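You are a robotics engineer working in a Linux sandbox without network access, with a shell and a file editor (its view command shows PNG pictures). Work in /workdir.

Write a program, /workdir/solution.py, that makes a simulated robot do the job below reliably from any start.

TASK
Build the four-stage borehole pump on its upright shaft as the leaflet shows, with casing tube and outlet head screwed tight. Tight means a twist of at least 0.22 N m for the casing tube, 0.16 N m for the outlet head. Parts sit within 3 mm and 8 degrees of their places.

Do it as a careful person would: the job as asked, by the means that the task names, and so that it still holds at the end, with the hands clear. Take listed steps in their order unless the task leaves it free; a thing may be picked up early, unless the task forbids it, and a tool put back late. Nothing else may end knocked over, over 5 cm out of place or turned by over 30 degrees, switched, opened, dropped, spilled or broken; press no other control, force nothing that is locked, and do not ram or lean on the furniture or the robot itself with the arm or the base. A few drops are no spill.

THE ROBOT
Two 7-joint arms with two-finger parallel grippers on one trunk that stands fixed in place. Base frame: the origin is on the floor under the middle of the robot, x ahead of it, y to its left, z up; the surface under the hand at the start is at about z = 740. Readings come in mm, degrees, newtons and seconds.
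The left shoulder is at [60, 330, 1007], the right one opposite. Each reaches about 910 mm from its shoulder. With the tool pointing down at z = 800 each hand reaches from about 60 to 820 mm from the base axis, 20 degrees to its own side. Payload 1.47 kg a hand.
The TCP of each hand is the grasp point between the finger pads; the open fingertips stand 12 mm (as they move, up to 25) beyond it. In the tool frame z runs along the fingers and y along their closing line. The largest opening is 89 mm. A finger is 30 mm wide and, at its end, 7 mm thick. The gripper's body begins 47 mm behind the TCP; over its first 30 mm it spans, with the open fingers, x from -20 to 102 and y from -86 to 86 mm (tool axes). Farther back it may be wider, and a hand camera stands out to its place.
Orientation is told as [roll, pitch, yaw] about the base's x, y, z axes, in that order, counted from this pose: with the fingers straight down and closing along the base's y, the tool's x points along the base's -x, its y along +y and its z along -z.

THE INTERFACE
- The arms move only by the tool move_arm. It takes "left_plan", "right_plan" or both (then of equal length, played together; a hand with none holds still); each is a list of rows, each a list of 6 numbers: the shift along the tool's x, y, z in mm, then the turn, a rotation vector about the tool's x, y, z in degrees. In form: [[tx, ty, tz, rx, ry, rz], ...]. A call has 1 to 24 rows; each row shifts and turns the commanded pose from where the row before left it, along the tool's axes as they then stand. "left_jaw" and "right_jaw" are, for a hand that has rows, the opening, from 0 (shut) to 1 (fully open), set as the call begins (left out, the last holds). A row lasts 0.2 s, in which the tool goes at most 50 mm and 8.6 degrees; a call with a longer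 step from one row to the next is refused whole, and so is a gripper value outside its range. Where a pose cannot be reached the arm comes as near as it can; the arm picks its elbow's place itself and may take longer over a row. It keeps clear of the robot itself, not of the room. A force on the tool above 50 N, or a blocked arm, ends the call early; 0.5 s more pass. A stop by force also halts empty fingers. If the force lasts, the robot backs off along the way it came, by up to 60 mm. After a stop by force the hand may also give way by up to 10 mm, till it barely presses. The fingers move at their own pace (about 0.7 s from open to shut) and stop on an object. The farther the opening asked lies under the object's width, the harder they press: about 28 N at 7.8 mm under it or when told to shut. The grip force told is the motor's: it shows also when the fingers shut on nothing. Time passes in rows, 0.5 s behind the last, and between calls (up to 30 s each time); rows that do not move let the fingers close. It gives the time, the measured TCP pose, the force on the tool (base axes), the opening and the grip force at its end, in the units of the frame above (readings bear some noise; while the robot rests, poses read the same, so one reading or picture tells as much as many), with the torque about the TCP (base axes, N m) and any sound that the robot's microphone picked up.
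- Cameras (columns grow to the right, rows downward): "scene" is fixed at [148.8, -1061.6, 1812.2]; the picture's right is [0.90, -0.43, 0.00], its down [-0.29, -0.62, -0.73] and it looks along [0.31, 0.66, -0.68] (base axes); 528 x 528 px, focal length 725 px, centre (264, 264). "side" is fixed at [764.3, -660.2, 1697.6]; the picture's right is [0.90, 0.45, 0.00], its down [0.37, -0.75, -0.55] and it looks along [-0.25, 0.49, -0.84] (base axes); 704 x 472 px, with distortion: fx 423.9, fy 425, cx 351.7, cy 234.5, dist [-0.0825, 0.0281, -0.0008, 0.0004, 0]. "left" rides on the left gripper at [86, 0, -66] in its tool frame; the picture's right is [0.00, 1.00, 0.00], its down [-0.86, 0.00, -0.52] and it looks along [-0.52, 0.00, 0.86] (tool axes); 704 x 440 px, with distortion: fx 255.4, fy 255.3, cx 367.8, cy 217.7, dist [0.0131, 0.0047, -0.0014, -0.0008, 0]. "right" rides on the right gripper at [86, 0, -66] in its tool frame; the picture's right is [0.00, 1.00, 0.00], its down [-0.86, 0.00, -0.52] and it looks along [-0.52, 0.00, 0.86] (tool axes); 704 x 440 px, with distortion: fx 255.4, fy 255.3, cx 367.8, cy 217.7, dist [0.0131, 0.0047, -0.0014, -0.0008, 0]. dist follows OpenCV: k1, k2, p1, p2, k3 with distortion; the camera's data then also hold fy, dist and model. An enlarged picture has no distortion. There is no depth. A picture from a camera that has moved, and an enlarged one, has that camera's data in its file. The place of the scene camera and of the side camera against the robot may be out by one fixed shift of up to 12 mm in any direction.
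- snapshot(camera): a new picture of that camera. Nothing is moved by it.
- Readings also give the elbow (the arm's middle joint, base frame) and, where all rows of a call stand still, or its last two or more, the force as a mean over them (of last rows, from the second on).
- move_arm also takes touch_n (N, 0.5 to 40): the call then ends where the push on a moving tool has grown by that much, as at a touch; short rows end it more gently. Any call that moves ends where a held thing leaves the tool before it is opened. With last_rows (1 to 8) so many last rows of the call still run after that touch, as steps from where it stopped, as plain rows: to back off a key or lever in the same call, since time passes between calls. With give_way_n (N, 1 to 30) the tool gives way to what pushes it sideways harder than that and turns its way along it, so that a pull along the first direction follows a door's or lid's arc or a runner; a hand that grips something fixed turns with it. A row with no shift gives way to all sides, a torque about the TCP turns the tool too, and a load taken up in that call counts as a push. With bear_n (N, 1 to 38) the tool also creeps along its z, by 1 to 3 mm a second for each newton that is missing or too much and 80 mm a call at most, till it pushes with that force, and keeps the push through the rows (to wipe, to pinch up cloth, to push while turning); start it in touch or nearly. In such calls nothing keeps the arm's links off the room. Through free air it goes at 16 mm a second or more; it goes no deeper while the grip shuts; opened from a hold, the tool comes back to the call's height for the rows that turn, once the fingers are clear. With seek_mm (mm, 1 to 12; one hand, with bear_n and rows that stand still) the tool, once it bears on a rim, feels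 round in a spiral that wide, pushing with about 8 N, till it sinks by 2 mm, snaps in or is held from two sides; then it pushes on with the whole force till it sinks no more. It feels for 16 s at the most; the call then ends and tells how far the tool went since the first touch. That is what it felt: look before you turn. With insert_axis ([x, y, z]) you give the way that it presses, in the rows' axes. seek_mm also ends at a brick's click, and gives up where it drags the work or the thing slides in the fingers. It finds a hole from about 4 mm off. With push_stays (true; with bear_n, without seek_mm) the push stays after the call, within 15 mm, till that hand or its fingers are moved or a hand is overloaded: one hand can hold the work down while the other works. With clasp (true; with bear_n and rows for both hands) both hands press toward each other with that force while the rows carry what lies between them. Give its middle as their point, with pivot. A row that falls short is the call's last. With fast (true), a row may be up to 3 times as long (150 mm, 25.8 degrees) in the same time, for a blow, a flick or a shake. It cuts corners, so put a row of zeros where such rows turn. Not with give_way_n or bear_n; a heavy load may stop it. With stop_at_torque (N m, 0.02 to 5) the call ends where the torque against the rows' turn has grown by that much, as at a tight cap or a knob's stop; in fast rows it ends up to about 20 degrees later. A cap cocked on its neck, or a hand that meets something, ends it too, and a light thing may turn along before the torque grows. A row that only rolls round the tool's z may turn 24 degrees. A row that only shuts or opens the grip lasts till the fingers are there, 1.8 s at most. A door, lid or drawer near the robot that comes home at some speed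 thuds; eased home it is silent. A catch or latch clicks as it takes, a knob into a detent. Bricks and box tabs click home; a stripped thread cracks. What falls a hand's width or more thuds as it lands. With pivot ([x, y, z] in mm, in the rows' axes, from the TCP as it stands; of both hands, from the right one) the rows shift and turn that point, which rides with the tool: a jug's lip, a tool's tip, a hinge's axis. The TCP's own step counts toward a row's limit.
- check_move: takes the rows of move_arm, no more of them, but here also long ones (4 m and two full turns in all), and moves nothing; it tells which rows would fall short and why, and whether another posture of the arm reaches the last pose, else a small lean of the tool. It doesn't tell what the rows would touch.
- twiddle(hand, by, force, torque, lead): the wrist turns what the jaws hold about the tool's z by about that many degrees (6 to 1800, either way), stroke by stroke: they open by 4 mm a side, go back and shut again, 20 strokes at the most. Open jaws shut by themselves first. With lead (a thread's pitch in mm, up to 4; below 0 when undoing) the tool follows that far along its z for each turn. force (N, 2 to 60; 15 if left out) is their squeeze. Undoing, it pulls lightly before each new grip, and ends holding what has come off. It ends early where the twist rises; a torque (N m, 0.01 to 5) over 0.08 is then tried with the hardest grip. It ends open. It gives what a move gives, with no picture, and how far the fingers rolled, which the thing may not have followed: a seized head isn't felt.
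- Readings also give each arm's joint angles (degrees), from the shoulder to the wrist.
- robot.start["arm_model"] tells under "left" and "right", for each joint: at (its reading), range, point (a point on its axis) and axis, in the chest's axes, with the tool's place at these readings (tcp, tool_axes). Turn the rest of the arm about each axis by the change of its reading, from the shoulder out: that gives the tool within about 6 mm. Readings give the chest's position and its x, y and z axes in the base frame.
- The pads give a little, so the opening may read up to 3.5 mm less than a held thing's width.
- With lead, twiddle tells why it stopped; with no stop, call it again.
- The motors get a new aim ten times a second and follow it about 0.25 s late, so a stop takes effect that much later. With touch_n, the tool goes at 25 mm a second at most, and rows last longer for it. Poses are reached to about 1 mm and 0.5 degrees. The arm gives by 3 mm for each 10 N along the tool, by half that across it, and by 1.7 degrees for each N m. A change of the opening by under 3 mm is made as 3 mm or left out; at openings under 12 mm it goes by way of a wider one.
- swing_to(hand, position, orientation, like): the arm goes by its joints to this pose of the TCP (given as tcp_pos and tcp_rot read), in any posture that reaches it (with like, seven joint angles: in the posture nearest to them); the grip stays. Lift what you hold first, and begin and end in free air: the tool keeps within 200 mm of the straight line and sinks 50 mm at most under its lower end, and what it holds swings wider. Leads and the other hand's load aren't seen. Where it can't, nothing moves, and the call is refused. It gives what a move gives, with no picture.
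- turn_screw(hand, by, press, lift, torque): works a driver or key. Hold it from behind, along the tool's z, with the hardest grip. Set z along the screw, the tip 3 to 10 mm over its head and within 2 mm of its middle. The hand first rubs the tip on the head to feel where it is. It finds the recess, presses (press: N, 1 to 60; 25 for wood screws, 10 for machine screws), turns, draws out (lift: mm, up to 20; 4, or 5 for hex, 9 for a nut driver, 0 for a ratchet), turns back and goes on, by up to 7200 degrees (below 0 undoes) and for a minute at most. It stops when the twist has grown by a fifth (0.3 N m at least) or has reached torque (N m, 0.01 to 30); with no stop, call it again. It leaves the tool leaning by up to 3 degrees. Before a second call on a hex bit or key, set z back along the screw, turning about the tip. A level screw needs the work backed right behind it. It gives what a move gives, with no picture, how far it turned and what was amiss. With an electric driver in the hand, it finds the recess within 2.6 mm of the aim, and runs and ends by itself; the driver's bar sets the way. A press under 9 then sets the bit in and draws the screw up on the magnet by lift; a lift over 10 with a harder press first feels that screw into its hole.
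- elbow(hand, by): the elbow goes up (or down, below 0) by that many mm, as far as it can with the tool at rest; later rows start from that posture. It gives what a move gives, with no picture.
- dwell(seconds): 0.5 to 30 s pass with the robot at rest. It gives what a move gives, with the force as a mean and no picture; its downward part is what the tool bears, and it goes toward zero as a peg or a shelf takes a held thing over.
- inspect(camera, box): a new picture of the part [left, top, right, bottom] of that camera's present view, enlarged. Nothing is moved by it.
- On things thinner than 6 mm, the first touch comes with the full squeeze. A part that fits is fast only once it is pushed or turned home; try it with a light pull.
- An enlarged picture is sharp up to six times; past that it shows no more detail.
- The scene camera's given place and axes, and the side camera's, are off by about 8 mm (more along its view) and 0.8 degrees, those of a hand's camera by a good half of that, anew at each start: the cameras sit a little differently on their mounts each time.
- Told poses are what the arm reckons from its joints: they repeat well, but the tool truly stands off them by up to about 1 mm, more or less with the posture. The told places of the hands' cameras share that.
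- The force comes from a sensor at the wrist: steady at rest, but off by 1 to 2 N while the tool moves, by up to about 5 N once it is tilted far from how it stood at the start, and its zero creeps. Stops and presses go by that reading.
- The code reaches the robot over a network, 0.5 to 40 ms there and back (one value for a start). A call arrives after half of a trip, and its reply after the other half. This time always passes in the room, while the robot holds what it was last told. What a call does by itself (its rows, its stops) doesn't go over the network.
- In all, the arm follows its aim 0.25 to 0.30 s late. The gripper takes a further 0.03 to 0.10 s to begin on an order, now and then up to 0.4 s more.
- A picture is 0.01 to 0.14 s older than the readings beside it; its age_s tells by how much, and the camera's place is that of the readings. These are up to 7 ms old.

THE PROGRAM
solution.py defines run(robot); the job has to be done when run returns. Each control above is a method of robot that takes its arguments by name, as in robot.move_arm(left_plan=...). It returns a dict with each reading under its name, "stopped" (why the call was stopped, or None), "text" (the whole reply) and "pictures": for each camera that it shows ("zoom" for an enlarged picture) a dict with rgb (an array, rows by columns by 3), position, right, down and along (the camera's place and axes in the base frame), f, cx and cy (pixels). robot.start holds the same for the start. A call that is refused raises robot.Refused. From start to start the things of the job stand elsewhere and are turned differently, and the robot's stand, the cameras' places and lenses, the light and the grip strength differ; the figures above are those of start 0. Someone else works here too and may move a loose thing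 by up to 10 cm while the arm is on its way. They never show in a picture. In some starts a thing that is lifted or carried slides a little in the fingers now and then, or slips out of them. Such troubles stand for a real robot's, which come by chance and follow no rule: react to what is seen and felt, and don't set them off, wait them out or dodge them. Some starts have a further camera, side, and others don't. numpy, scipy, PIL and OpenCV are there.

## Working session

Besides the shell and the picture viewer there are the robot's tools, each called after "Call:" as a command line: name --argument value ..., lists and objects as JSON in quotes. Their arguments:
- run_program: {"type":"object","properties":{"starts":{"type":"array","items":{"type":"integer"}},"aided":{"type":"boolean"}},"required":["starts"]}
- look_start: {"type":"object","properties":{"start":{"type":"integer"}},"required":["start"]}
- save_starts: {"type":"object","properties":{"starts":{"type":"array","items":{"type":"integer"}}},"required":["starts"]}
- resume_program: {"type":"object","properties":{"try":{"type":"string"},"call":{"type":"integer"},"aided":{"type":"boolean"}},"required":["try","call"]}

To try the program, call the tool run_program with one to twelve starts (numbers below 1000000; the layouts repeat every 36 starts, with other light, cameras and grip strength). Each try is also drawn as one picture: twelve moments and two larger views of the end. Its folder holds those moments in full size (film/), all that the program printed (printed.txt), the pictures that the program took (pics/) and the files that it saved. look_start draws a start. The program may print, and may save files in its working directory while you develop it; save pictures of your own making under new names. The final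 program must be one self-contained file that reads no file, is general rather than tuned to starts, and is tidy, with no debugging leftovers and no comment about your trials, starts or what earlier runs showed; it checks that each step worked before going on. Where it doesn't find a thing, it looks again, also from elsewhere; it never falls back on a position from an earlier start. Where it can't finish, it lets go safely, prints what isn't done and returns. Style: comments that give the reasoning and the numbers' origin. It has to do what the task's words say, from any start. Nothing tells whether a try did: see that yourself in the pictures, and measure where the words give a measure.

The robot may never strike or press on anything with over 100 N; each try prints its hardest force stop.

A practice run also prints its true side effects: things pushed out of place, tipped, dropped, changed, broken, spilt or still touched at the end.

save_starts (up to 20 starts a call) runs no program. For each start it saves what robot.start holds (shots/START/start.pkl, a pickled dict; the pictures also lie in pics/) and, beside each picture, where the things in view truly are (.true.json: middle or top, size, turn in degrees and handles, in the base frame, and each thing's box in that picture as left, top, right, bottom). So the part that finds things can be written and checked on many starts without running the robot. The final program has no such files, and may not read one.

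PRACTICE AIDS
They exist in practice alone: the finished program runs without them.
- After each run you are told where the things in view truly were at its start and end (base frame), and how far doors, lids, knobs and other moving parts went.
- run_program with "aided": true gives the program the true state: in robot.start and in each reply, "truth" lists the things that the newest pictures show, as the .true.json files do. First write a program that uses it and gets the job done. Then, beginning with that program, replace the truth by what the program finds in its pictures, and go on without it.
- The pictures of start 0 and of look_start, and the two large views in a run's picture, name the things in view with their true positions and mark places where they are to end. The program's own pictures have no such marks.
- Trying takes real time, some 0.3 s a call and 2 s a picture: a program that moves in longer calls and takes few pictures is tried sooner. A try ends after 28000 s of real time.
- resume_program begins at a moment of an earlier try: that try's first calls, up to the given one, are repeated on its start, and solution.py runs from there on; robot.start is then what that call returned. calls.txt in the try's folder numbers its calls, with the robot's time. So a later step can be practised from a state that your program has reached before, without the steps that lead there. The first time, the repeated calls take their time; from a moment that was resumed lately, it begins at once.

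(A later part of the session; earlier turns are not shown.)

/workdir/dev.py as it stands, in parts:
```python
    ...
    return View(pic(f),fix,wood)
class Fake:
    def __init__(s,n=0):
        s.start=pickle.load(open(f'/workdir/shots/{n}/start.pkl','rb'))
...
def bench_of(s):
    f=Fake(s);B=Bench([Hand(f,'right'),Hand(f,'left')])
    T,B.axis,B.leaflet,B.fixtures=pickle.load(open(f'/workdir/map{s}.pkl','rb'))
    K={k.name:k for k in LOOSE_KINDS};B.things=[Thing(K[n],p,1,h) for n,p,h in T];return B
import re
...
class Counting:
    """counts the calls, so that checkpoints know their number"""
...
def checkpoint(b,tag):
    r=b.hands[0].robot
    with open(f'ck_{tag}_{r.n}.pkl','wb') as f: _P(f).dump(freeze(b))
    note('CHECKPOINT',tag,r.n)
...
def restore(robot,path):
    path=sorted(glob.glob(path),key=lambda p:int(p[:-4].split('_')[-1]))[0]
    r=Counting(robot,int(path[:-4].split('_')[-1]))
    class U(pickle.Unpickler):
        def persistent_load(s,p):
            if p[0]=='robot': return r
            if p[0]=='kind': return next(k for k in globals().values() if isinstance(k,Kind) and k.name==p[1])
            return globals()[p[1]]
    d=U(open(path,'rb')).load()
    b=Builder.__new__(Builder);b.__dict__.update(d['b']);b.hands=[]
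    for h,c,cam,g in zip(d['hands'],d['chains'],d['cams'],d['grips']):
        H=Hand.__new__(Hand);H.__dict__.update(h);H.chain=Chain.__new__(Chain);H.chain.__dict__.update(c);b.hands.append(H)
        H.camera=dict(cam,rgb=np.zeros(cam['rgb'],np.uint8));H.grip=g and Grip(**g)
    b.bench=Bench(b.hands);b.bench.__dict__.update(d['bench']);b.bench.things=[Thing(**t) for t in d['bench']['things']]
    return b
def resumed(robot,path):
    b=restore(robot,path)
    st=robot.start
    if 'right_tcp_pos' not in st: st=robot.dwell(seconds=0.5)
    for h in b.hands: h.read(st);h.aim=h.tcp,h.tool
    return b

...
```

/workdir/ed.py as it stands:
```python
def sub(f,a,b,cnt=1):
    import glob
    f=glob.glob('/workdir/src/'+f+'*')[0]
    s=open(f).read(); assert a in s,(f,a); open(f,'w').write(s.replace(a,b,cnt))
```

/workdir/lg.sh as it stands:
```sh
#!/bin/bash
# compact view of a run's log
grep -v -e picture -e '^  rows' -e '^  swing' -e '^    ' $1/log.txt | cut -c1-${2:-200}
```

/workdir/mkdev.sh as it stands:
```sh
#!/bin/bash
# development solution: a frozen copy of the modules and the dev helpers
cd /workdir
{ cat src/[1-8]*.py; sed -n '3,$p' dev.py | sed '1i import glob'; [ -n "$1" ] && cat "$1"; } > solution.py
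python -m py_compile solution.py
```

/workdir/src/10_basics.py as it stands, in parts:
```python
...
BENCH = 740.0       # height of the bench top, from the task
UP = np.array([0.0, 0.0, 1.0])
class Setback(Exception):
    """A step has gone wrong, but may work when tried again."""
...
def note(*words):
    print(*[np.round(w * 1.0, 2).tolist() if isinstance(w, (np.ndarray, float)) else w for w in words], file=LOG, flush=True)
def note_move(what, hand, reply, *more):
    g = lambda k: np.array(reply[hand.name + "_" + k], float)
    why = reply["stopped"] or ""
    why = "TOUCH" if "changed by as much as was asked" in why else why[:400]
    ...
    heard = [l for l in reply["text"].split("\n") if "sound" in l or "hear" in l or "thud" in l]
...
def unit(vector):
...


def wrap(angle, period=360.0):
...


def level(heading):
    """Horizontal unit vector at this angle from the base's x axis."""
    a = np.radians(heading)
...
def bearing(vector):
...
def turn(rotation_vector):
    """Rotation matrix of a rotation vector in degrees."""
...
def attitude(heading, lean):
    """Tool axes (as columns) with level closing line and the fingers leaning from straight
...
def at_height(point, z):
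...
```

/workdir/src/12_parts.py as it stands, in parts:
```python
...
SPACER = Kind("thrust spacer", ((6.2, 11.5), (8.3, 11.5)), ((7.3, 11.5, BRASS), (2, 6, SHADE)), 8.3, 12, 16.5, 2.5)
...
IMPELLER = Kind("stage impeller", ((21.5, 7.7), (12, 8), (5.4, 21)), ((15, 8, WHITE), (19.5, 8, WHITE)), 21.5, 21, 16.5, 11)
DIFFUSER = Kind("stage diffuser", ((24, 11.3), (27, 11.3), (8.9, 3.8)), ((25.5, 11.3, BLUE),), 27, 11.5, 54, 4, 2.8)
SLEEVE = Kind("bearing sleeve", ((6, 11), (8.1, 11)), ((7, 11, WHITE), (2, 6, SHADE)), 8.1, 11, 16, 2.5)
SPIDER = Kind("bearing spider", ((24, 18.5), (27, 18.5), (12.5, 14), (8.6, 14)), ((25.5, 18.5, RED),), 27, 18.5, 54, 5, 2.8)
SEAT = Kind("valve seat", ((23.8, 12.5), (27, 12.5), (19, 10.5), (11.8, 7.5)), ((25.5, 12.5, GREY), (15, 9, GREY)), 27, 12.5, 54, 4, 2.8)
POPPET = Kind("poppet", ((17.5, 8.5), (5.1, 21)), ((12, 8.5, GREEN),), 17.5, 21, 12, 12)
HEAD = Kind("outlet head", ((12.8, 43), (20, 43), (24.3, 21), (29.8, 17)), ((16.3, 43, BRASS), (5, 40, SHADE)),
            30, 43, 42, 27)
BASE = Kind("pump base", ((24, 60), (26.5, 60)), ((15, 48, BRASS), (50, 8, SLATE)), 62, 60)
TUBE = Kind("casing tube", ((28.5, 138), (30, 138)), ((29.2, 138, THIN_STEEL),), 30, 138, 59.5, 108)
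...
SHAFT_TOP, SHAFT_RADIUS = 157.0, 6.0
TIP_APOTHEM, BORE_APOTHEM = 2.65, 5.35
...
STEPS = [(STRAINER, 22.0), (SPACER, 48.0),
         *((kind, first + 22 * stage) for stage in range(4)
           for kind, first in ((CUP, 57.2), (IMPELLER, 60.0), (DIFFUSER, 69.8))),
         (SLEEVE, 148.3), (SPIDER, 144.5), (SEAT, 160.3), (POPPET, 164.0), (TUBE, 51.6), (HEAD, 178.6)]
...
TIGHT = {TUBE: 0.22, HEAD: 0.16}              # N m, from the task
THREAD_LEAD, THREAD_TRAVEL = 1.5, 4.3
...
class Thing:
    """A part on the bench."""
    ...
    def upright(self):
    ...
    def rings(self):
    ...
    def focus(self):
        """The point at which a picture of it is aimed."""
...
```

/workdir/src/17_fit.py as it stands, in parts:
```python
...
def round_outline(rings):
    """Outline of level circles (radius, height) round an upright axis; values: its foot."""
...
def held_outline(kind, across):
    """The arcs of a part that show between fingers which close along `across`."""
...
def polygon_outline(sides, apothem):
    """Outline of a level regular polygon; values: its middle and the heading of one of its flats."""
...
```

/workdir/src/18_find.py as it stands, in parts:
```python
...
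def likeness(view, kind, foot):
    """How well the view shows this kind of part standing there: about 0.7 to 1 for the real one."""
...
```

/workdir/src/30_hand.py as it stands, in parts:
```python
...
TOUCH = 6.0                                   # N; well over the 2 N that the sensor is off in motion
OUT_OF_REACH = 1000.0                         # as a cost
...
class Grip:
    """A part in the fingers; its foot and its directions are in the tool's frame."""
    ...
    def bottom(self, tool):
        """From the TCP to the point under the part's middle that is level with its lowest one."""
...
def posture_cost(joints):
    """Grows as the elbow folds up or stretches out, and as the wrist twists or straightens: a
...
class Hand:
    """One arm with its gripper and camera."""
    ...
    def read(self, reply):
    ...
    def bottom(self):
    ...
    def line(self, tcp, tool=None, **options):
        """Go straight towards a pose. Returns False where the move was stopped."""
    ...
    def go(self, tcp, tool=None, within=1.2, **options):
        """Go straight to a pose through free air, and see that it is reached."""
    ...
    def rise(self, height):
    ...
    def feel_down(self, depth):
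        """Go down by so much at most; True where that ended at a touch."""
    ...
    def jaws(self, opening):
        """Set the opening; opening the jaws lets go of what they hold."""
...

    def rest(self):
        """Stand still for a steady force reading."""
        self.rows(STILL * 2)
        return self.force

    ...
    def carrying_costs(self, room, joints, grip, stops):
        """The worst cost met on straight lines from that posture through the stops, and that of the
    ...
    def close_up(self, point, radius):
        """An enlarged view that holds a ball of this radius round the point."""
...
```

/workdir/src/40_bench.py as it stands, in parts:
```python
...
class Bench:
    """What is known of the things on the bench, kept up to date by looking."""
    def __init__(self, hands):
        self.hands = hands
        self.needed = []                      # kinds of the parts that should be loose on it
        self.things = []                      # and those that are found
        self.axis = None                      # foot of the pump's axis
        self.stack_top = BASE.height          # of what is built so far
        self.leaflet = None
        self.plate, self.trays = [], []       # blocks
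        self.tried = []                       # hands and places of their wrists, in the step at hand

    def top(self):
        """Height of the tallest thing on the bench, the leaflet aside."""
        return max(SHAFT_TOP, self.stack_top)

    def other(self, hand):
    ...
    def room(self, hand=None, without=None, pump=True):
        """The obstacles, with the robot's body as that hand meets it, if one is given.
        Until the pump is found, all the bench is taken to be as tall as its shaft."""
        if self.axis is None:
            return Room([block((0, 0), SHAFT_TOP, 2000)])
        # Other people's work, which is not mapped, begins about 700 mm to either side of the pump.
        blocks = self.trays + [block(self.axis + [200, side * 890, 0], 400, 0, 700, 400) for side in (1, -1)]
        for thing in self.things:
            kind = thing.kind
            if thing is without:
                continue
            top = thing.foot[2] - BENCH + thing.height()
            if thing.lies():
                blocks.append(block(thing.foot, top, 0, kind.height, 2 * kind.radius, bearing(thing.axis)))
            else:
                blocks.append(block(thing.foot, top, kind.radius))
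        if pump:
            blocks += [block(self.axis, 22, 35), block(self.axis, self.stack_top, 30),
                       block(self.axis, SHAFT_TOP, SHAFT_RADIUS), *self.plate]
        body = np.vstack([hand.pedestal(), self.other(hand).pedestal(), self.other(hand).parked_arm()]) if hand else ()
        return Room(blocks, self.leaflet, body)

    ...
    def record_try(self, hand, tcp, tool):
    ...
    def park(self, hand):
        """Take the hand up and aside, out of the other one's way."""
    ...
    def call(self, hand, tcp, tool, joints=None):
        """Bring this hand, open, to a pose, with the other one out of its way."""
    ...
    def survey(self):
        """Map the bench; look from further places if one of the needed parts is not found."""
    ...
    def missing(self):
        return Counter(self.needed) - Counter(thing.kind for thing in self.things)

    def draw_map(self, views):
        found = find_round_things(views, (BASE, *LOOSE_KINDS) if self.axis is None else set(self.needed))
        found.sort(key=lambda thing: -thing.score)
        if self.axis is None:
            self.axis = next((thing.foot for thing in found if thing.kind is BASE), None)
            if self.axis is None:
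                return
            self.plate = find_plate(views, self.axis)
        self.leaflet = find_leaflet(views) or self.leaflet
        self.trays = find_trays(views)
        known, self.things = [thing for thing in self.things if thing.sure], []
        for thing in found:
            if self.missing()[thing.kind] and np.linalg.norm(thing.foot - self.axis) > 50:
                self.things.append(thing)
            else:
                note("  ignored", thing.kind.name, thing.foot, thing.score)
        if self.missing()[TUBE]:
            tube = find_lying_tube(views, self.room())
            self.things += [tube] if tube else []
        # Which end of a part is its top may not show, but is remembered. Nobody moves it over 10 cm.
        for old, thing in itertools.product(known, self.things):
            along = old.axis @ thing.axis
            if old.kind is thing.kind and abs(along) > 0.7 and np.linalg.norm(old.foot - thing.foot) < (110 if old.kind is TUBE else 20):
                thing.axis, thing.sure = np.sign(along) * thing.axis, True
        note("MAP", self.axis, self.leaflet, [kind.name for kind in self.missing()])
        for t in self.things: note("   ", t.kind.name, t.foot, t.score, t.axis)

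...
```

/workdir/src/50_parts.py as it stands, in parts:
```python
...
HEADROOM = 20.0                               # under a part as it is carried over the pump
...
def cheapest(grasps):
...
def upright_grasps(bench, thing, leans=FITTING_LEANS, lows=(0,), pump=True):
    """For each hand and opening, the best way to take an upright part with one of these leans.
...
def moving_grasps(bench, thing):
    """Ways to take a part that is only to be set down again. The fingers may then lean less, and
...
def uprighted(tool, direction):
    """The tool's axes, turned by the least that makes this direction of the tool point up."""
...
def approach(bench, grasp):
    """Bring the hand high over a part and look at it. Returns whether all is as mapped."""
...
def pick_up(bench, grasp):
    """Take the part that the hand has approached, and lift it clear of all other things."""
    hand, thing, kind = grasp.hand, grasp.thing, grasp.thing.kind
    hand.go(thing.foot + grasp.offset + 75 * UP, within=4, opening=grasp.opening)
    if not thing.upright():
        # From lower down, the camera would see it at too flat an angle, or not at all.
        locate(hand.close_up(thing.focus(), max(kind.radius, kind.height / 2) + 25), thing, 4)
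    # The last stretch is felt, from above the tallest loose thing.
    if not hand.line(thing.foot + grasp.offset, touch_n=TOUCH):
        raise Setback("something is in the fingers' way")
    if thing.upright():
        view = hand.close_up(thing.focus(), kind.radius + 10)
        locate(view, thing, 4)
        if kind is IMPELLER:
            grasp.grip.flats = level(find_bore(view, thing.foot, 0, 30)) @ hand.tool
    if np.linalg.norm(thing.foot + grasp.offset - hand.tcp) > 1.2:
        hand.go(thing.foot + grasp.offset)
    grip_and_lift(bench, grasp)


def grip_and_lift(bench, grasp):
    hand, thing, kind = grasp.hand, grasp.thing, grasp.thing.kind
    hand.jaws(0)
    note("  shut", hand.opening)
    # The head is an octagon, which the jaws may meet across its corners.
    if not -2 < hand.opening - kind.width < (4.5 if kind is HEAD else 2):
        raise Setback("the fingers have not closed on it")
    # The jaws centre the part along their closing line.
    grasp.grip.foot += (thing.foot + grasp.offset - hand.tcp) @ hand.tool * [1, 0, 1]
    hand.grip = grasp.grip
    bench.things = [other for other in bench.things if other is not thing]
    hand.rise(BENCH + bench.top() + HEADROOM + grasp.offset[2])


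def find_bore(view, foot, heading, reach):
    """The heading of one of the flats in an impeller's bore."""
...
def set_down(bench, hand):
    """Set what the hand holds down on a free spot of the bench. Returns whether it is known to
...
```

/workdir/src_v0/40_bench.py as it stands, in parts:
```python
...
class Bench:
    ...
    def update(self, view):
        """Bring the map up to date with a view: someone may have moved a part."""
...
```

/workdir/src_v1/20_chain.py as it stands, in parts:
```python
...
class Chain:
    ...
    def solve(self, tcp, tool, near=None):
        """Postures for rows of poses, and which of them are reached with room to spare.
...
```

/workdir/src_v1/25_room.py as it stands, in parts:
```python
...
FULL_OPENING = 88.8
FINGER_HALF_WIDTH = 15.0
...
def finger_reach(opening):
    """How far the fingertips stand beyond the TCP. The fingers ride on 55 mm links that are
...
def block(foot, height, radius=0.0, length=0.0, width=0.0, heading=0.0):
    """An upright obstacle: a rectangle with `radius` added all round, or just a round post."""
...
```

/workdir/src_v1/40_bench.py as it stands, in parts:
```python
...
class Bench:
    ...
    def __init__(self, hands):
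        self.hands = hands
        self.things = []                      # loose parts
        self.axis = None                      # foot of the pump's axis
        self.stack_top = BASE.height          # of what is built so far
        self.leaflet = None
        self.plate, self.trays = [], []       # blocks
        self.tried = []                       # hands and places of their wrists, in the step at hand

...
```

```bash
cd /workdir; cat > src/55_stack.py <<'E'


# ------------------------------------------------------------ building the pump

SEATED = 1.7            # heights by touch are good to 1.4 mm; a part that rides on a rim is 3 mm high
TRIES = 7               # of one step in a row
MOST_UNDONE = 8         # parts taken off again, in all
MOST_HANDLINGS = 8      # of one part on the bench, in one try

# What shows the axis once the shaft's tip is covered.
GUIDES = {SPIDER: SLEEVE, SEAT: SPIDER, POPPET: SEAT, TUBE: SEAT, HEAD: TUBE}


class Builder:
    """Carries out the leaflet's steps."""

    def __init__(self, robot):
        self.robot = robot
        self.hands = [Hand(robot, "right"), Hand(robot, "left")]
        self.bench = Bench(self.hands)
        self.loose = False                    # whether the last part that went on has yet to be tightened
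        self.unwanted = 0                     # so many of the last parts have to come off again
        self.undone = 0
        self.flats = 0.0                      # heading of one of the shaft's flats

    def left_to_do(self):
        """The steps from here to the end, as (words, method)."""
        stack = [kind for kind, _ in self.bench.stack]
        kept = len(stack) - self.unwanted
        steps = [(f"take off the {kind.name}", self.take_off) for kind in reversed(stack[kept:])]
        if self.loose and not self.unwanted:
            steps.append((f"tighten the {stack[-1].name}", self.tighten))
        for kind, _ in STEPS[kept:]:
            steps.append((f"fit the {kind.name}", self.fit))
            if kind in TIGHT:
                steps.append((f"tighten the {kind.name}", self.tighten))
        return steps

    def build(self):
        """Do what is left to do, until all is done or a step has failed time and again."""
        failures = 0
        while self.left_to_do() and failures < TRIES and self.undone <= MOST_UNDONE:
            words, step = self.left_to_do()[0]
            if not failures: checkpoint(self, f"{len(self.bench.stack)}{words[0]}{words[1]}")  # dev
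            try:
                if failures or self.bench.axis is None:
                    self.clear_hands()
                    self.bench.survey()
                step()
                failures, self.bench.tried = 0, []
            except (Setback, self.robot.Refused) as why:
                print(f"{words}: {why}")
                note("SETBACK", words, why)
                failures += 1

    def clear_hands(self):
        """Take the hands straight up out of whatever they are in, and set down what they hold."""
        for hand in self.hands:
            lowest = hand.bottom()[2] if hand.grip else hand.tcp[2] - 30
            if not hand.grip:
                hand.jaws(hand.opening + 10)
            hand.rise(hand.tcp[2] + BENCH + self.bench.top() + HEADROOM - lowest)
            if hand.grip:
                set_down(self.bench, hand)

    # ---- adding a part

    def fit(self):
        """Put the next part on the pump."""
        bench = self.bench
        kind, height = STEPS[len(bench.stack)]
        if bench.missing()[kind]:
            # A part that left the fingers and is not on the bench may have gone down the shaft.
            hand, axis = self.come_over_pump(kind, height)
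            excess = self.press(hand, kind, axis, height)
        else:
            hand = self.fetch(kind)
            axis = self.bring_over(hand, height)
            excess = self.lower(hand, axis, height)
            if kind is HEAD and excess < -THREAD_TRAVEL / 2:
                self.reject(1, "the head finds no thread, so the tube is upside down")
                self.clear_hands()
                return
            hand.jaws(hand.opening + 8)
            if abs(excess) > SEATED:
                excess = self.press(hand, kind, axis, height)
        hand.rise(hand.tcp[2] + bench.top() + HEADROOM - height - max(excess, 0))
        # A head that has found no thread is shown up by turning it.
        if excess < -SEATED - (THREAD_TRAVEL if kind is HEAD else 0):
            raise Setback("it is not in its place")
        placed = excess < SEATED and self.shows_in_place(hand, kind, axis + height * UP)
        bench.stack.append((kind, height if placed else height + excess))
        self.loose = kind in TIGHT
        if not placed:
            self.reject(1, f"the {kind.name} has not gone home")

    def reject(self, count, why):
        print(why.capitalize())
        note("REJECT", count, why)
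        self.unwanted = count

    def fetch(self, kind):
        """Pick up a part of this kind, ready to be fitted; returns the hand that holds it. One that
        is not upright is first turned, and one that is hard to get at is stood on a free spot."""
        bench, moved = self.bench, False
        for _ in range(MOST_HANDLINGS):
            things = [thing for thing in bench.things if thing.kind is kind]
            grasp = fitting = cheapest(grasp for thing in things if thing.upright() for grasp in upright_grasps(bench, thing))
            if fitting.cost > 15 and not moved:
                moving = cheapest(grasp for thing in things for grasp in moving_grasps(bench, thing))
                grasp = moving if moving.cost < fitting.cost - 8 else fitting
            if grasp.cost >= OUT_OF_REACH:
                raise Setback("it cannot be reached")
            if not approach(bench, grasp):
                continue
            pick_up(bench, grasp)
            if grasp is fitting:
                return grasp.hand
            moved = grasp.thing.upright()
            if not set_down(bench, grasp.hand):
                bench.survey()
        raise Setback("it does not come to stand upright")

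    def bring_over(self, hand, height):
        """Bring the held part onto the axis, just above the pump and with its bore turned to fit.
        Part and axis are measured from one pose, so that the arm's and the camera's errors cancel."""
        bench, grip = self.bench, hand.grip
        turns = np.arange(-150.0, 151, 10)
        if grip.kind is IMPELLER:
            turns = wrap(self.flats - bearing(hand.tool @ grip.flats), 60) + np.arange(-120, 121, 60)
        tools = turn(np.outer(turns, UP)) @ hand.aim[1]
        homes = bench.axis + height * UP - tools @ grip.foot
        # The camera looks past the front of the part, or down through the tube.
        back = 0 if grip.kind is TUBE else grip.kind.radius + 16
        lookouts = homes + (bench.top() + 15 - height) * UP - back * level(bearing(tools[:, :, 1]) + 90)
        costs = hand.carrying_costs(bench.room(hand, pump=False), hand.joints, grip, [(lookouts, tools), (homes, tools)])
        best = np.argmin(costs + np.abs(turns) / 100)
        note("  carry", turns[best], costs[best])
        if costs[best] >= OUT_OF_REACH:
            raise Setback("it cannot be brought to the pump as it is held")
        hand.go(lookouts[best], tools[best], within=4)
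        self.measure_load(hand)
        axis = self.find_axis(hand, grip.kind)
        if axis is None:
            raise Setback("the pump's axis does not show")
        tool = hand.aim[1]
        if grip.kind is IMPELLER:
            tool = turn(wrap(self.flats - bearing(hand.tool @ grip.flats), 60) * UP) @ tool
        tool = uprighted(tool, grip.axis)
        hand.go(axis + (bench.top() + 12) * UP - tool @ grip.foot, tool)
        return axis

    def measure_load(self, hand):
        """See where the part sits in the fingers."""
        grip, kind, expected = hand.grip, hand.grip.kind, hand.foot()
        view = hand.close_up(Thing(kind, expected).focus(), kind.radius + 10)
        outline = held_outline(kind, hand.tool[:, 1])
        # From above, height shows only as size: to about 1.5 mm, and not at all for small parts.
        foot, score = fit([view], outline, expected, (4, 4, 9 if kind.radius > 10 else 0))
        note("  held", foot - expected, score)
        if abs(foot[2] - expected[2]) < 1.5:
            foot, score = fit([view], outline, at_height(foot, expected[2]), (1, 1, 0), 3)
        if score < 0.4:
            raise Setback("it does not sit right in the fingers")
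        if kind is TUBE:
            # Its lower rim shows from inside, and tells whether it hangs straight.
            rim, score = fit([view], round_outline([(kind.rings[0][0], 0)]), foot, (4, 4, 0))
            note("  rim", rim - foot, score)
            if score > 0.5:
                grip.axis, foot = unit(foot + kind.height * UP - rim) @ hand.tool, rim
        grip.foot = (foot - hand.tcp) @ hand.tool
        if kind is IMPELLER:
            grip.flats = level(find_bore(view, foot, bearing(hand.tool @ grip.flats), 12)) @ hand.tool

    def find_axis(self, hand, kind):
        """The foot of the pump's axis as this hand's camera sees it, or None."""
        axis = self.bench.axis
        if kind in GUIDES:
            guide = Thing(GUIDES[kind], axis + dict(self.bench.stack)[GUIDES[kind]] * UP)
            view = hand.close_up(guide.focus(), guide.kind.radius + 8)
            seen, score = fit([view], round_outline(guide.rings()[:2]), guide.foot, (3, 3, 0))
        else:
            view = hand.close_up(axis + SHAFT_TOP * UP, 15)
            start = *(axis + SHAFT_TOP * UP), 0
            (*seen, self.flats), score = fit([view], polygon_outline(6, TIP_APOTHEM), start, (3, 3, 0, 30))
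        note("  axis", hand.name, at_height(seen, BENCH) - axis, self.flats, score)
        return at_height(seen, BENCH) if score > 0.5 else None

    def lower(self, hand, axis, height):
        """Take the held part down the axis till it touches. Returns how far above its own height
        that was; a little too high, it may be home all the same, having slid down in the fingers."""
        def excess():
            return hand.foot()[2] - BENCH - height
        for attempt in range(3):
            if attempt:
                hand.go(hand.tcp + at_height(axis - hand.foot(), 3))
            # A touch is only felt for sure when the move would go on by 10 mm.
            touched = hand.feel_down(excess() + 10)
            note("  down", touched, excess(), hand.foot() - axis)
            if not touched or abs(excess()) > SEATED:
                self.measure_load(hand)
            if touched and excess() < SEATED:
                break
        note("PUT", hand.grip.kind.name, height, excess())
        if not touched or excess() > 12:
            raise Setback("it does not go home")
        return excess()

    def come_over_pump(self, kind, height):
        """Bring an empty hand over the axis, as if it had brought this part. Returns it and the axis."""
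        bench = self.bench
        grasp = cheapest(upright_grasps(bench, Thing(kind, bench.axis + height * UP), pump=False))
        above = bench.axis + grasp.offset + (max(bench.top(), height + kind.height) + 2 * HEADROOM) * UP
        bench.record_try(grasp.hand, grasp.thing.foot + grasp.offset, grasp.tool)
        bench.call(grasp.hand, above, grasp.tool, grasp.hand.chain.solve(above, grasp.tool, grasp.joints)[0][0])
        axis = self.find_axis(grasp.hand, kind)
        return grasp.hand, bench.axis if axis is None else axis

    def press(self, hand, kind, axis, height):
        """Press on a part with the fingertips' lowest edges; returns how far above its height it is."""
        radius, face, _ = kind.bands[0]
        # The tips are 7 mm thick, and have to pass the shaft.
        opening = max(2 * radius - 7, 2 * SHAFT_RADIUS + 1.5)
        edge = hand.aim[1] @ [-FINGER_HALF_WIDTH, 0, finger_reach(opening)]
        goal = axis + (height + face) * UP - edge
        hand.go(at_height(hand.aim[0], max(hand.aim[0][2], goal[2] + 15)), within=4)
        hand.go(at_height(goal, hand.aim[0][2]), opening=opening)
        hand.feel_down(hand.aim[0][2] - goal[2] + 12)
        excess = hand.tcp[2] - goal[2]
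        note("  pressed", kind.name, hand.stopped is not None, excess)
        hand.go(hand.aim[0] + 4 * UP, within=4, opening=kind.width + 12)
        return excess

    def shows_in_place(self, hand, kind, home):
        hand.go(hand.aim[0] - 8 * level(bearing(hand.tool[:, 1]) + 90), within=4, opening=FULL_OPENING)
        view = hand.close_up(home + kind.height * UP, kind.radius + 12)
        foot, score = fit([view], round_outline(kind.rings), home, (3, 3, 4.5 if kind is HEAD else 0))
        note("  placed", foot - home, score, likeness(view, kind, foot))
        return score > 0.35 and np.linalg.norm((foot - home)[:2]) < 2.5

    # ---- screwing, and taking off

    def tighten(self):
        """Turn the tube or the head down till it holds more than the twist asked."""
        kind, height = self.bench.stack[-1]
        # A third more than asked allows for the sensor's error and for the thread's settling.
        hand, turned = self.twiddle(1, TIGHT[kind] * 4 / 3)
        tight = "rose to the torque" in (hand.stopped or "")
        if hand.stopped and not tight:
            raise Setback("the turning was stopped")
        hand.jaws(FULL_OPENING)
        hand.rise(hand.tcp[2] + 60)
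        if not tight:
            self.reject(2 if kind is HEAD else 1, f"the {kind.name} finds no thread")
        elif turned < 0.6 * 360 * THREAD_TRAVEL / THREAD_LEAD:
            self.reject(1, f"the {kind.name} jams on its thread")
        else:
            self.bench.stack[-1], self.loose = (kind, height - THREAD_TRAVEL), False

    def twiddle(self, sense, torque):
        """Turn the tube or the head from above until something ends that, or for twice as long as
        its thread can be. Returns the hand, and how far it has turned."""
        bench = self.bench
        kind, height = bench.stack[-1]
        # The pads then lie on the tube's wall below its thread, or on the head's flats.
        tcp = bench.axis + (height + kind.height - (12 if kind is TUBE else -8)) * UP
        tools = attitude(np.arange(-180.0, 180, 5), np.zeros(72))
        choices = []
        for hand in self.hands:
            joints, reached = hand.chain.solve(np.tile(tcp, (len(tools), 1)), tools)
            # With the last joint at zero, the strokes can be long in both directions.
            costs = posture_cost(joints) + (joints[:, 6] / 20) ** 2 + OUT_OF_REACH * ~reached
            choices.append((costs.min(), hand, tools[costs.argmin()], joints[costs.argmin()]))
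        _, hand, tool, joints = min(choices, key=lambda choice: choice[0])
        bench.call(hand, tcp + 60 * UP, tool, hand.chain.solve(tcp + 60 * UP, tool, joints)[0][0])
        if not hand.line(tcp, touch_n=TOUCH, opening=kind.width + 20):
            raise Setback("something is in the fingers' way")
        turned = 0
        for _ in range(3):
            reply = self.robot.twiddle(hand=hand.name, by=sense * 720, force=20, torque=torque, lead=sense * THREAD_LEAD)
            note_move("twiddle", hand, reply, reply["fingers rolled"])
            hand.read(reply)
            hand.aim = hand.tcp, hand.tool
            turned += abs(reply["fingers rolled"])
            if hand.stopped:
                break
        note("SCREWED", kind.name, turned, hand.stopped)
        return hand, turned

    def take_off(self):
        """Take the last part off the pump again, and set it down."""
        bench = self.bench
        kind, height = bench.stack[-1]
        if kind in TIGHT:
            hand, _ = self.twiddle(-1, 3 * TIGHT[kind])
            height = dict(STEPS)[kind]
        else:
            hand, axis = self.come_over_pump(kind, height)
            tool = hand.aim[1]
            tcp = axis + (height + kind.low) * UP - tool @ [-FINGER_HALF_WIDTH, 0, finger_reach(kind.width)]
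            hand.go(at_height(tcp, hand.aim[0][2]), opening=kind.width + 12)
            hand.line(tcp, touch_n=TOUCH)
        # From here on it counts as a loose part, wherever it may be.
        bench.stack.pop()
        self.unwanted, self.undone, self.loose = self.unwanted - 1, self.undone + 1, False
        upward, foot = UP @ hand.tool, (bench.axis + height * UP - hand.tcp) @ hand.tool
        # The tube's ends look alike, but only one takes the head: it goes back on the other way up.
        hand.take(Grip(kind, foot + kind.height * upward, -upward, upward) if kind is TUBE else Grip(kind, foot, upward))
        # Slowly, so that nothing under it is dragged along.
        if not hand.line(hand.aim[0] + (bench.top() + 5 - height) * UP, touch_n=2 * TOUCH):
            hand.jaws(hand.opening + 10)
            raise Setback("it does not come off")
        self.clear_hands()


def run(robot):
    robot = Counting(robot)  # dev
    builder = Builder(robot)
    finish(builder)


def finish(builder):
    robot = builder.robot
    builder.build()
    left = [words for words, _ in builder.left_to_do()]
    print("Not done: " + ", ".join(left) if left else "The pump is built; casing tube and outlet head are tight.")
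    try:
        builder.clear_hands()
        for hand in builder.hands:
            builder.bench.park(hand)
    except (Setback, robot.Refused) as why:
        print("The hands could not be taken aside:", why)
E
python - <<'E'
from ed import sub
sub('50','''    grip_and_lift(bench, grasp)


def grip_and_lift(bench, grasp):
    hand, thing, kind = grasp.hand, grasp.thing, grasp.thing.kind
    hand.jaws(0)
    note("  shut", hand.opening)
    # The head is an octagon, which the jaws may meet across its corners.
    if not -2 < hand.opening - kind.width < (4.5 if kind is HEAD else 2):
        raise Setback("the fingers have not closed on it")
    # The jaws centre''','''    hand.take(grasp.grip)
    # The jaws centre''')
sub('50','''    grasp.grip.foot += (thing.foot + grasp.offset - hand.tcp) @ hand.tool * [1, 0, 1]
    hand.grip = grasp.grip
    bench.things = [other for other in bench.things if other is not thing]
''','''    hand.grip.foot += (thing.foot + grasp.offset - hand.tcp) @ hand.tool * [1, 0, 1]
    bench.things.remove(thing)
''')
sub('30','''    def rest(self):''','''    def take(self, grip):
        self.jaws(0)
        note("  shut", self.opening)
        # The head is an octagon, which the jaws may meet across its corners.
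        if not -2 < self.opening - grip.kind.width < (4.5 if grip.kind is HEAD else 2):
            raise Setback("the fingers have not closed on it")
        self.grip = grip

    def rest(self):''')
sub('40','''        self.needed = []                      # kinds of the parts that should be loose on it
        self.things = []                      # and those that are found
''','''        self.things = []                      # loose parts
        self.stack = []                       # parts on the pump, as (kind, height of its foot)
''')
sub('40','''        self.stack_top = BASE.height          # of what is built so far
''','')
sub('40','''    def top(self):
        """Height of the tallest thing on the bench, the leaflet aside."""
        return max(SHAFT_TOP, self.stack_top)
''','''    def stack_top(self):
        return max(height + kind.height for kind, height in [(BASE, 0), *self.stack])

    def top(self):
        """Height of the tallest thing on the bench, the leaflet aside."""
        return max(SHAFT_TOP, self.stack_top())

    def needed(self):
        """Kinds of the parts that should be loose on the bench."""
        return [kind for kind, _ in STEPS[len(self.stack):]]
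''')
sub('40','block(self.axis, self.stack_top, 30)','block(self.axis, self.stack_top(), 30)')
sub('40','Counter(self.needed)','Counter(self.needed())')
sub('40','set(self.needed))','set(self.needed()))')
s=open('dev.py').read()
s=s.replace("""    b.bench=Bench(b.hands);b.bench.__dict__.update(d['bench']);b.bench.things=[Thing(**t) for t in d['bench']['things']]
""","""    if 'steps' in d['b']:
        n=len(STEPS)-len(b.__dict__.pop('steps'));b.loose=bool(b.loose);b.unwanted=b.undone=0
        d['bench'].pop('stack_top');d['bench']['stack']=list(STEPS[:n])
        if n>18 and not b.loose: d['bench']['stack'][18]=(TUBE,51.6-4.3)
        for t in d['bench']['things']:
            h=t.pop('heading');t['axis']=UP.copy() if h is None else level(h)
    b.bench=Bench(b.hands);b.bench.__dict__.update(d['bench']);b.bench.things=[Thing(**t) for t in d['bench']['things']]
""")
s=s.replace("[Thing(K[n],p,1,h) for n,p,h in T]","[Thing(K[n],p,UP.copy() if h is None else level(h)) for n,p,h in T]")
open('dev.py','w').write(s)
E
cat > e4.py <<'E'

def run(robot):
    b=resumed(robot,'/workdir/runs/031_start9/ck_19_443.pkl')
    finish(b)
E
./mkdev.sh e4.py; python - <<'E'
from dev import *
import time
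b=restore(Fake(9),'/workdir/runs/031_start9/ck_18_375.pkl');B=b.bench
print([w for w,_ in b.left_to_do()])
t=[t for t in B.things if t.kind is TUBE][0]
def show(t):
    t0=time.time();G=sorted(moving_grasps(B,t),key=lambda g:g.cost)
    print(t.kind.name,t.foot,t.axis,'time',round(time.time()-t0,1))
    for g in G[:5]: print('  ',g.hand.name,round(g.cost,1),'heading',round(bearing(g.tool[:,1])+90),'lean',round(np.degrees(np.arcsin(g.tool[2,0]))),g.grip.axis@g.grip.upward)
show(t)
t.sure=True;show(t);t.axis=-t.axis;show(t)
t.foot=np.array([480,-300,740.]);t.axis=-UP;show(t)
for k,a in ((DIFFUSER,-UP),(DIFFUSER,level(30.)),(SPACER,level(80.))):
    t.kind=k;t.axis=a;t.sure=False;show(t)
E
```

```text
Traceback (most recent call last):
  File "<stdin>", line 3, in <module>
  File "/workdir/dev.py", line 53, in restore
    r=Counting(robot,int(path[:-4].split('_')[-1]))
  File "/workdir/dev.py", line 31, in __init__
    def __init__(s,robot,n=0): s.r=robot;s.n=n;s.start=robot.start;s.Refused=robot.Refused
                                                                             ^^^^^^^^^^^^^
AttributeError: 'Fake' object has no attribute 'Refused'
```

```bash
cd /workdir; sed -i 's/^class Fake:/class Fake:\n    Refused=ValueError/' dev.py; ./mkdev.sh e4.py; cat > t1.py <<'E'
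from dev import *
import time
b=restore(Fake(9),'/workdir/runs/031_start9/ck_18_375.pkl');B=b.bench
print([w for w,_ in b.left_to_do()])
t=[t for t in B.things if t.kind is TUBE][0]
def show(t):
    t0=time.time();G=sorted(moving_grasps(B,t),key=lambda g:g.cost)
    print(t.kind.name,t.foot,t.axis,'time',round(time.time()-t0,1))
    for g in G[:5]: print('  ',g.hand.name,round(g.cost,1),'heading',round(bearing(g.tool[:,1])+90),'lean',round(np.degrees(np.arcsin(g.tool[2,0]))),g.grip.axis@g.grip.upward)
show(t)
t.sure=True;show(t);t.axis=-t.axis;show(t)
t.foot=np.array([480,-300,740.]);t.axis=-UP;show(t)
for k,a in ((DIFFUSER,-UP),(DIFFUSER,level(30.)),(SPACER,level(80.))):
    t.kind=k;t.axis=a;t.sure=False;show(t)
E
python t1.py
```

```text
['fit the casing tube', 'tighten the casing tube', 'fit the outlet head', 'tighten the outlet head']
casing tube [ 728.57 -251.25  740.  ] [-1.   -0.02  0.  ] time 1.4
   right 18.4 heading 1 lean 40 0.9999999999999999
   right 18.6 heading 1 lean 30 0.9999999999999999
casing tube [ 728.57 -251.25  740.  ] [-1.   -0.02  0.  ] time 1.2
   right 18.4 heading 1 lean 40 0.9999999999999999
   right 18.6 heading 1 lean 30 0.9999999999999999
casing tube [ 728.57 -251.25  740.  ] [ 1.    0.02 -0.  ] time 1.2
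   right 58.4 heading 1 lean 40 -0.9999999999999999
   right 58.6 heading 1 lean 30 -0.9999999999999999
casing tube [ 480. -300.  740.] [-0. -0. -1.] time 5.7
   left 5.4 heading -15 lean 78 -1.2427642733078773e-16
   right 5.8 heading 90 lean 60 -2.0717043678169387e-16
   right 6.2 heading 105 lean 60 -2.0717043678169387e-16
   right 6.4 heading 105 lean 68 4.5541349817659633e-17
   right 6.8 heading 120 lean 78 -1.2427642733078773e-16
stage diffuser [ 480. -300.  740.] [-0. -0. -1.] time 2.0
   right 19.8 heading 105 lean 62 0.2588190451025207
   right 20.0 heading 120 lean 62 0.2588190451025207
   left 23.2 heading 0 lean 62 0.2588190451025207
   left 27.9 heading -15 lean 62 0.2588190451025207
stage diffuser [ 480. -300.  740.] [0.87 0.5  0.  ] time 1.5
   right 7.0 heading 30 lean -30 1.0
   right 10.1 heading 210 lean 60 1.0
   right 15.5 heading 210 lean -30 1.0
thrust spacer [ 480. -300.  740.] [0.17 0.98 0.  ] time 0.9
   right 8.0 heading 80 lean 0 0.8660254037844386
   right 8.6 heading 260 lean 0 0.8660254037844385
```

Call:
resume_program --try "031_start9" --call 443

```text
start 9: the program ran to its end; ended at 1673 s after 287 calls; force stops 0; side effects: none; picture: runs/042_start9/film.png
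truly, at the start (base frame, mm): strainer ring middle [589.0, 345.0, 753.0], turned -94.0 degrees; thrust spacer middle [790.0, 166.0, 746.0], turned 65.0 degrees; stage cup middle [403.0, -28.0, 748.0], turned 146.0 degrees; stage impeller middle [628.0, 23.0, 750.0], turned -78.0 degrees; stage diffuser middle [370.0, -334.0, 746.0], turned 130.0 degrees; stage cup middle [742.0, -130.0, 748.0], turned -97.0 degrees; stage impeller middle [795.0, -359.0, 750.0], turned -18.0 degrees; stage diffuser middle [507.0, -424.0, 746.0], turned 176.0 degrees; stage cup middle [679.0, 376.0, 748.0], turned 59.0 degrees; stage impeller middle [539.0, -151.0, 750.0], turned 87.0 degrees; stage diffuser middle [573.0, -228.0, 746.0], turned 1.0 degrees; stage cup middle [603.0, 205.0, 748.0], turned -66.0 degrees; stage impeller middle [652.0, -376.0, 750.0], turned -47.0 degrees; stage diffuser middle [747.0, -5.0, 746.0], turned -36.0 degrees; bearing sleeve middle [680.0, -140.0, 745.0], turned 111.0 degrees; bearing spider middle [656.0, 99.0, 749.0], turned -23.0 degrees
truly, at the end (base frame, mm): strainer ring middle [565.0, -61.0, 775.0], turned -134.0 degrees; stage cup middle [565.0, -61.0, 849.0], turned 167.0 degrees; stage diffuser middle [565.0, -60.0, 860.0], turned 161.0 degrees; stage cup middle [565.0, -60.0, 871.0], turned -48.0 degrees; stage diffuser middle [565.0, -60.0, 882.0], turned -102.0 degrees; stage cup middle [565.0, -61.0, 827.0], turned 12.0 degrees; stage diffuser middle [565.0, -61.0, 838.0], turned 12.0 degrees; stage cup middle [565.0, -60.0, 805.0], turned -96.0 degrees; stage diffuser middle [565.0, -60.0, 816.0], turned -46.0 degrees; bearing spider middle [565.0, -60.0, 894.0], turned -21.0 degrees; valve seat middle [565.0, -60.0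, 907.0], turned -111.0 degrees; valve poppet middle [565.0, -60.0, 915.0], turned 66.0 degrees; casing tube middle [565.0, -60.0, 857.0], turned 132.0 degrees; outlet head middle [565.0, -60.0, 936.0], turned -12.0 degrees; wing nut middle [561.0, -771.0, 930.0], turned -90.0 degrees; red scrap tray middle [575.0, -615.0, 755.0], turned -90.0 degrees
fit the outlet head: it slipped out of the fingers
fit the outlet head: it cannot be brought to the pump as it is held
The head finds no thread, so the tube is upside down
fit the casing tube: it slipped out of the fingers
The head finds no thread, so the tube is upside down
The pump is built; casing tube and outlet head are tight.
```

```bash
cd /workdir; ./lg.sh runs/042_start9 210 | grep -v -e CHECKP
```

```text
TAKE outlet head [699.13, -465.61, 740.0] [0.0, 0.0, 1.0] right heading 45.0 lean 44.0 58 1.0
  located [-0.07, -0.52, 0.0] 0.84 True
  located [0.44, 0.64, 0.0] 0.77 True
  shut 41.6
  EVENT 763.8 [693.8, -471.7, 916.7] stopped in row 4 (right hand): the held thing left the tool; the commanded pose is now the measured one []
LOST right [693.8, -471.7, 916.7] 0.0
SETBACK fit the outlet head it slipped out of the fingers
MAP [564.0, -60.9, 740.0] (array([270., -72., 740.]), np.float64(0.0)) []
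TAKE outlet head [703.13, -468.52, 740.0] [0.0, 0.0, 1.0] right heading 75.0 lean 44.0 58 1.25
  located [0.0, -1.04, 0.0] 0.85 True
  located [-0.2, 1.23, 0.0] 0.79 True
  shut 42.1
  carry -100.0 4922.99
SETBACK fit the outlet head it cannot be brought to the pump as it is held
SET DOWN outlet head 3.19 [700.0, -460.0, 740.0] 205.3 [-0.0, -0.0, 1.0]
  stood [0.57, -0.19, -0.18]
  tour the right hand has no room there
  tour the left hand has no room there
MAP [564.0, -60.9, 740.0] (array([828.31, -31.23, 740.  ]), np.float64(-0.5)) []
TAKE outlet head [700.96, -460.03, 740.0] [0.0, 0.0, 1.0] right heading -75.0 lean 44.0 58 1.04
  located [-0.59, -0.07, 0.0] 0.84 True
  located [0.2, -0.54, 0.0] 0.77 True
  shut 41.1
  carry 60.0 1.32
  held [-1.19, -0.05, -1.78] 0.7
  axis right [0.63, 0.63, 0.0] 29.63 0.7
  down True -5.38 [0.78, 0.07, 173.22]
  held [-0.1, -0.35, 0.11] 0.72
PUT outlet head 178.6 -5.38
REJECT 1 the head finds no thread, so the tube is upside down
SET DOWN outlet head 27.67 [440.0, 80.0, 740.0] 205.3 [0.0, -0.0, 1.0]
  stood [-1.18, -0.73, -1.22]
  twiddle right 547 971.6 -720.0 tcp [564.6, -60.1, 917.3] err [0.6, 0.8, 4.0] j [22, 22, 7, 97, -3, 61, 0] F [-0.1, -0.3, -0.2] w 74.1  
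  twiddle right 548 1007.3 -550.0 tcp [564.1, -60.1, 923.6] err [-0.5, 0.0, 6.3] j [-4, 26, 40, 96, -19, 64, -175] F [-0.3, -0.3, -2.7] w 59.3 it has come off its thread and is still held 
  EVENT 1007.3 [564.1, -60.1, 923.6] it has come off its thread and is still held []
SCREWED casing tube 1270.0 it has come off its thread and is still held
  shut 59.3
SET DOWN casing tube 29.76 [400.0, -60.0, 740.0] 205.0 [0.0, 0.0, -1.0]
  stood [-0.44, 0.41, -5.27]
TAKE casing tube [399.56, -59.59, 740.0] [-0.0, -0.0, -1.0] left heading 45.0 lean 60.0 75.5 4.79
  located [-0.15, 0.15, 0.0] 0.96 True
  located [-0.1, -0.1, 0.0] 0.96 True
  shut 59.5
  EVENT 1045.9 [393.8, -65.4, 981.4] stopped in row 5 (left hand): the held thing left the tool; the commanded pose is now the measured one []
LOST left [393.8, -65.4, 981.4] 0.0
SETBACK fit the casing tube it slipped out of the fingers
MAP [564.0, -60.9, 740.0] (array([828.3 , -33.23, 740.  ]), np.float64(-0.5)) []
TAKE casing tube [396.5, -64.57, 740.0] [0.0, 0.0, 1.0] left heading 0.0 lean 44.0 75.5 1.51
  located [0.3, 1.63, 0.0] 0.96 True
  located [-0.05, 0.25, 0.0] 0.73 True
  shut 59.5
  carry 10.0 1.4
  held [0.2, 1.38, -1.44] 0.77
  rim [0.4, 1.14, 0.0] 0.75
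  axis left [0.15, 1.78, 0.0] 29.63 0.82
  down True 1.96 [-0.49, -0.26, 53.56]
  held [1.09, 0.05, -1.67] 0.92
  rim [-5.19, -5.93, 0.0] 0.38
PUT casing tube 51.6 0.29
  placed [0.44, -0.26, 0.0] 0.95 0.95
  twiddle right 615 1161.8 720.0 tcp [565.0, -60.0, 914.7] err [1.0, 0.9, -2.9] j [47, 24, -23, 96, 11, 62, 166] F [0.2, -0.4, -0.4] w 75.1  
  twiddle right 616 1206.0 352.0 tcp [565.1, -60.1, 913.5] err [0.1, -0.1, -1.2] j [21, 23, 8, 96, -3, 62, -2] F [-0.1, -0.7, -0.3] w 74.9 the twist at the wrist rose to the torque asked for 
  EVENT 1206.0 [565.1, -60.1, 913.5] the twist at the wrist rose to the torque asked for []
SCREWED casing tube 1072.0 the twist at the wrist rose to the torque asked for
TAKE outlet head [438.5, 80.45, 740.0] [0.0, 0.0, 1.0] right heading -22.5 lean 44.0 58 1.75
  located [-0.59, -1.11, 0.0] 0.87 True
  located [0.54, -0.25, 0.0] 0.77 True
  shut 41.1
  carry 10.0 1.44
  held [0.0, -0.54, -0.89] 0.68
  axis right [0.74, 0.11, 0.0] 29.63 0.69
  down True -3.99 [0.5, 0.42, 174.61]
  held [-0.59, -0.15, -1.33] 0.69
PUT outlet head 178.6 -3.99
REJECT 1 the head finds no thread, so the tube is upside down
SET DOWN outlet head 30.68 [560.0, -220.0, 740.0] 205.3 [-0.0, -0.0, 1.0]
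  stood [0.33, 0.3, -0.28]
  twiddle right 643 1306.0 -720.0 tcp [565.2, -59.8, 917.2] err [1.2, 1.1, 3.9] j [21, 22, 8, 96, -4, 62, 1] F [-0.5, -0.5, 0.0] w 74.1  
  twiddle right 644 1342.4 -550.0 tcp [565.2, -60.9, 923.6] err [0.0, -1.1, 6.4] j [-4, 26, 39, 95, -18, 65, -176] F [-0.2, -0.1, -2.8] w 59.3 it has come off its thread and is still held 
  EVENT 1342.4 [565.2, -60.9, 923.6] it has come off its thread and is still held []
SCREWED casing tube 1270.0 it has come off its thread and is still held
  shut 59.3
SET DOWN casing tube 31.13 [400.0, -60.0, 740.0] 205.0 [-0.0, 0.0, -1.0]
  stood [0.48, 0.37, 1.09]
TAKE casing tube [400.48, -59.63, 740.0] [-0.0, -0.0, -1.0] left heading 45.0 lean 60.0 75.5 4.78
  located [-1.48, -0.44, 0.0] 0.96 True
  located [0.15, 0.25, 0.0] 0.97 True
  shut 59.5
SET DOWN casing tube 2.35 [400.0, -60.0, 740.0] 205.0 [-0.71, -0.71, -0.0]
  stood [0.51, -0.16, -0.37]
TAKE casing tube [400.51, -60.16, 740.0] [-0.71, -0.71, 0.0] left heading 224.9 lean -22.0 75.5 6.62
  turned by -0.17
  located [0.59, -1.7, 0.0] 0.78 True
  turned by 0.0
  located [-0.64, -0.69, 0.0] 0.74 True
  shut 59.3
SET DOWN casing tube 6.31 [400.0, -80.0, 740.0] 90.0 [-0.0, 0.0, 1.0]
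  stood [0.35, -0.32, 1.32]
TAKE casing tube [400.35, -80.32, 740.0] [0.0, 0.0, 1.0] left heading 0.0 lean 44.0 75.5 1.44
  located [-0.89, 0.74, 0.0] 0.96 True
  located [0.2, 0.44, 0.0] 0.79 True
  shut 59.3
  carry 10.0 1.39
  held [-0.3, 1.73, -0.78] 0.77
  rim [0.0, -0.64, 0.0] 0.81
  axis left [0.63, 1.04, 0.0] 29.63 0.81
  down True 1.22 [0.07, 0.86, 52.82]
PUT casing tube 51.6 1.22
  placed [-0.07, 0.7, 0.0] 0.95 0.95
  twiddle right 700 1503.2 720.0 tcp [565.1, -60.0, 915.5] err [1.1, 0.9, -2.1] j [47, 24, -22, 96, 11, 62, 166] F [0.1, -0.5, -0.2] w 74.1  
  twiddle right 701 1547.0 352.0 tcp [565.3, -59.9, 913.9] err [0.2, 0.1, -1.6] j [21, 23, 8, 96, -3, 62, -3] F [0.1, -0.4, -0.4] w 74.1 the twist at the wrist rose to the torque asked for 
  EVENT 1547.0 [565.3, -59.9, 913.9] the twist at the wrist rose to the torque asked for []
SCREWED casing tube 1072.0 the twist at the wrist rose to the torque asked for
TAKE outlet head [560.33, -219.7, 740.0] [0.0, 0.0, 1.0] left heading 7.5 lean 44.0 58 0.54
  located [-0.52, 1.48, 0.0] 0.89 True
  located [0.1, -0.05, 0.0] 0.77 True
  shut 42.1
  carry 0.0 0.91
  held [-0.35, 1.04, -0.67] 0.72
  axis left [0.67, 2.0, 0.0] 29.63 0.67
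  down True 0.61 [-0.13, -0.22, 179.21]
PUT outlet head 178.6 0.61
  placed [-0.15, -0.56, -0.56] 0.76 0.0
  twiddle right 724 1630.6 720.0 tcp [564.9, -59.7, 965.8] err [0.9, 1.2, -3.8] j [21, 20, 9, 91, -3, 69, 1] F [0.1, -0.5, 0.2] w 63.7  
  twiddle right 725 1666.9 342.0 tcp [564.5, -60.1, 964.7] err [-0.4, -0.4, -1.1] j [19, 20, 11, 91, -5, 69, -5] F [0.4, -0.7, -0.3] w 63.7 the twist at the wrist rose to the torque asked for 
  EVENT 1666.9 [564.5, -60.1, 964.7] the twist at the wrist rose to the torque asked for []
SCREWED outlet head 1062.0 the twist at the wrist rose to the torque asked for
```

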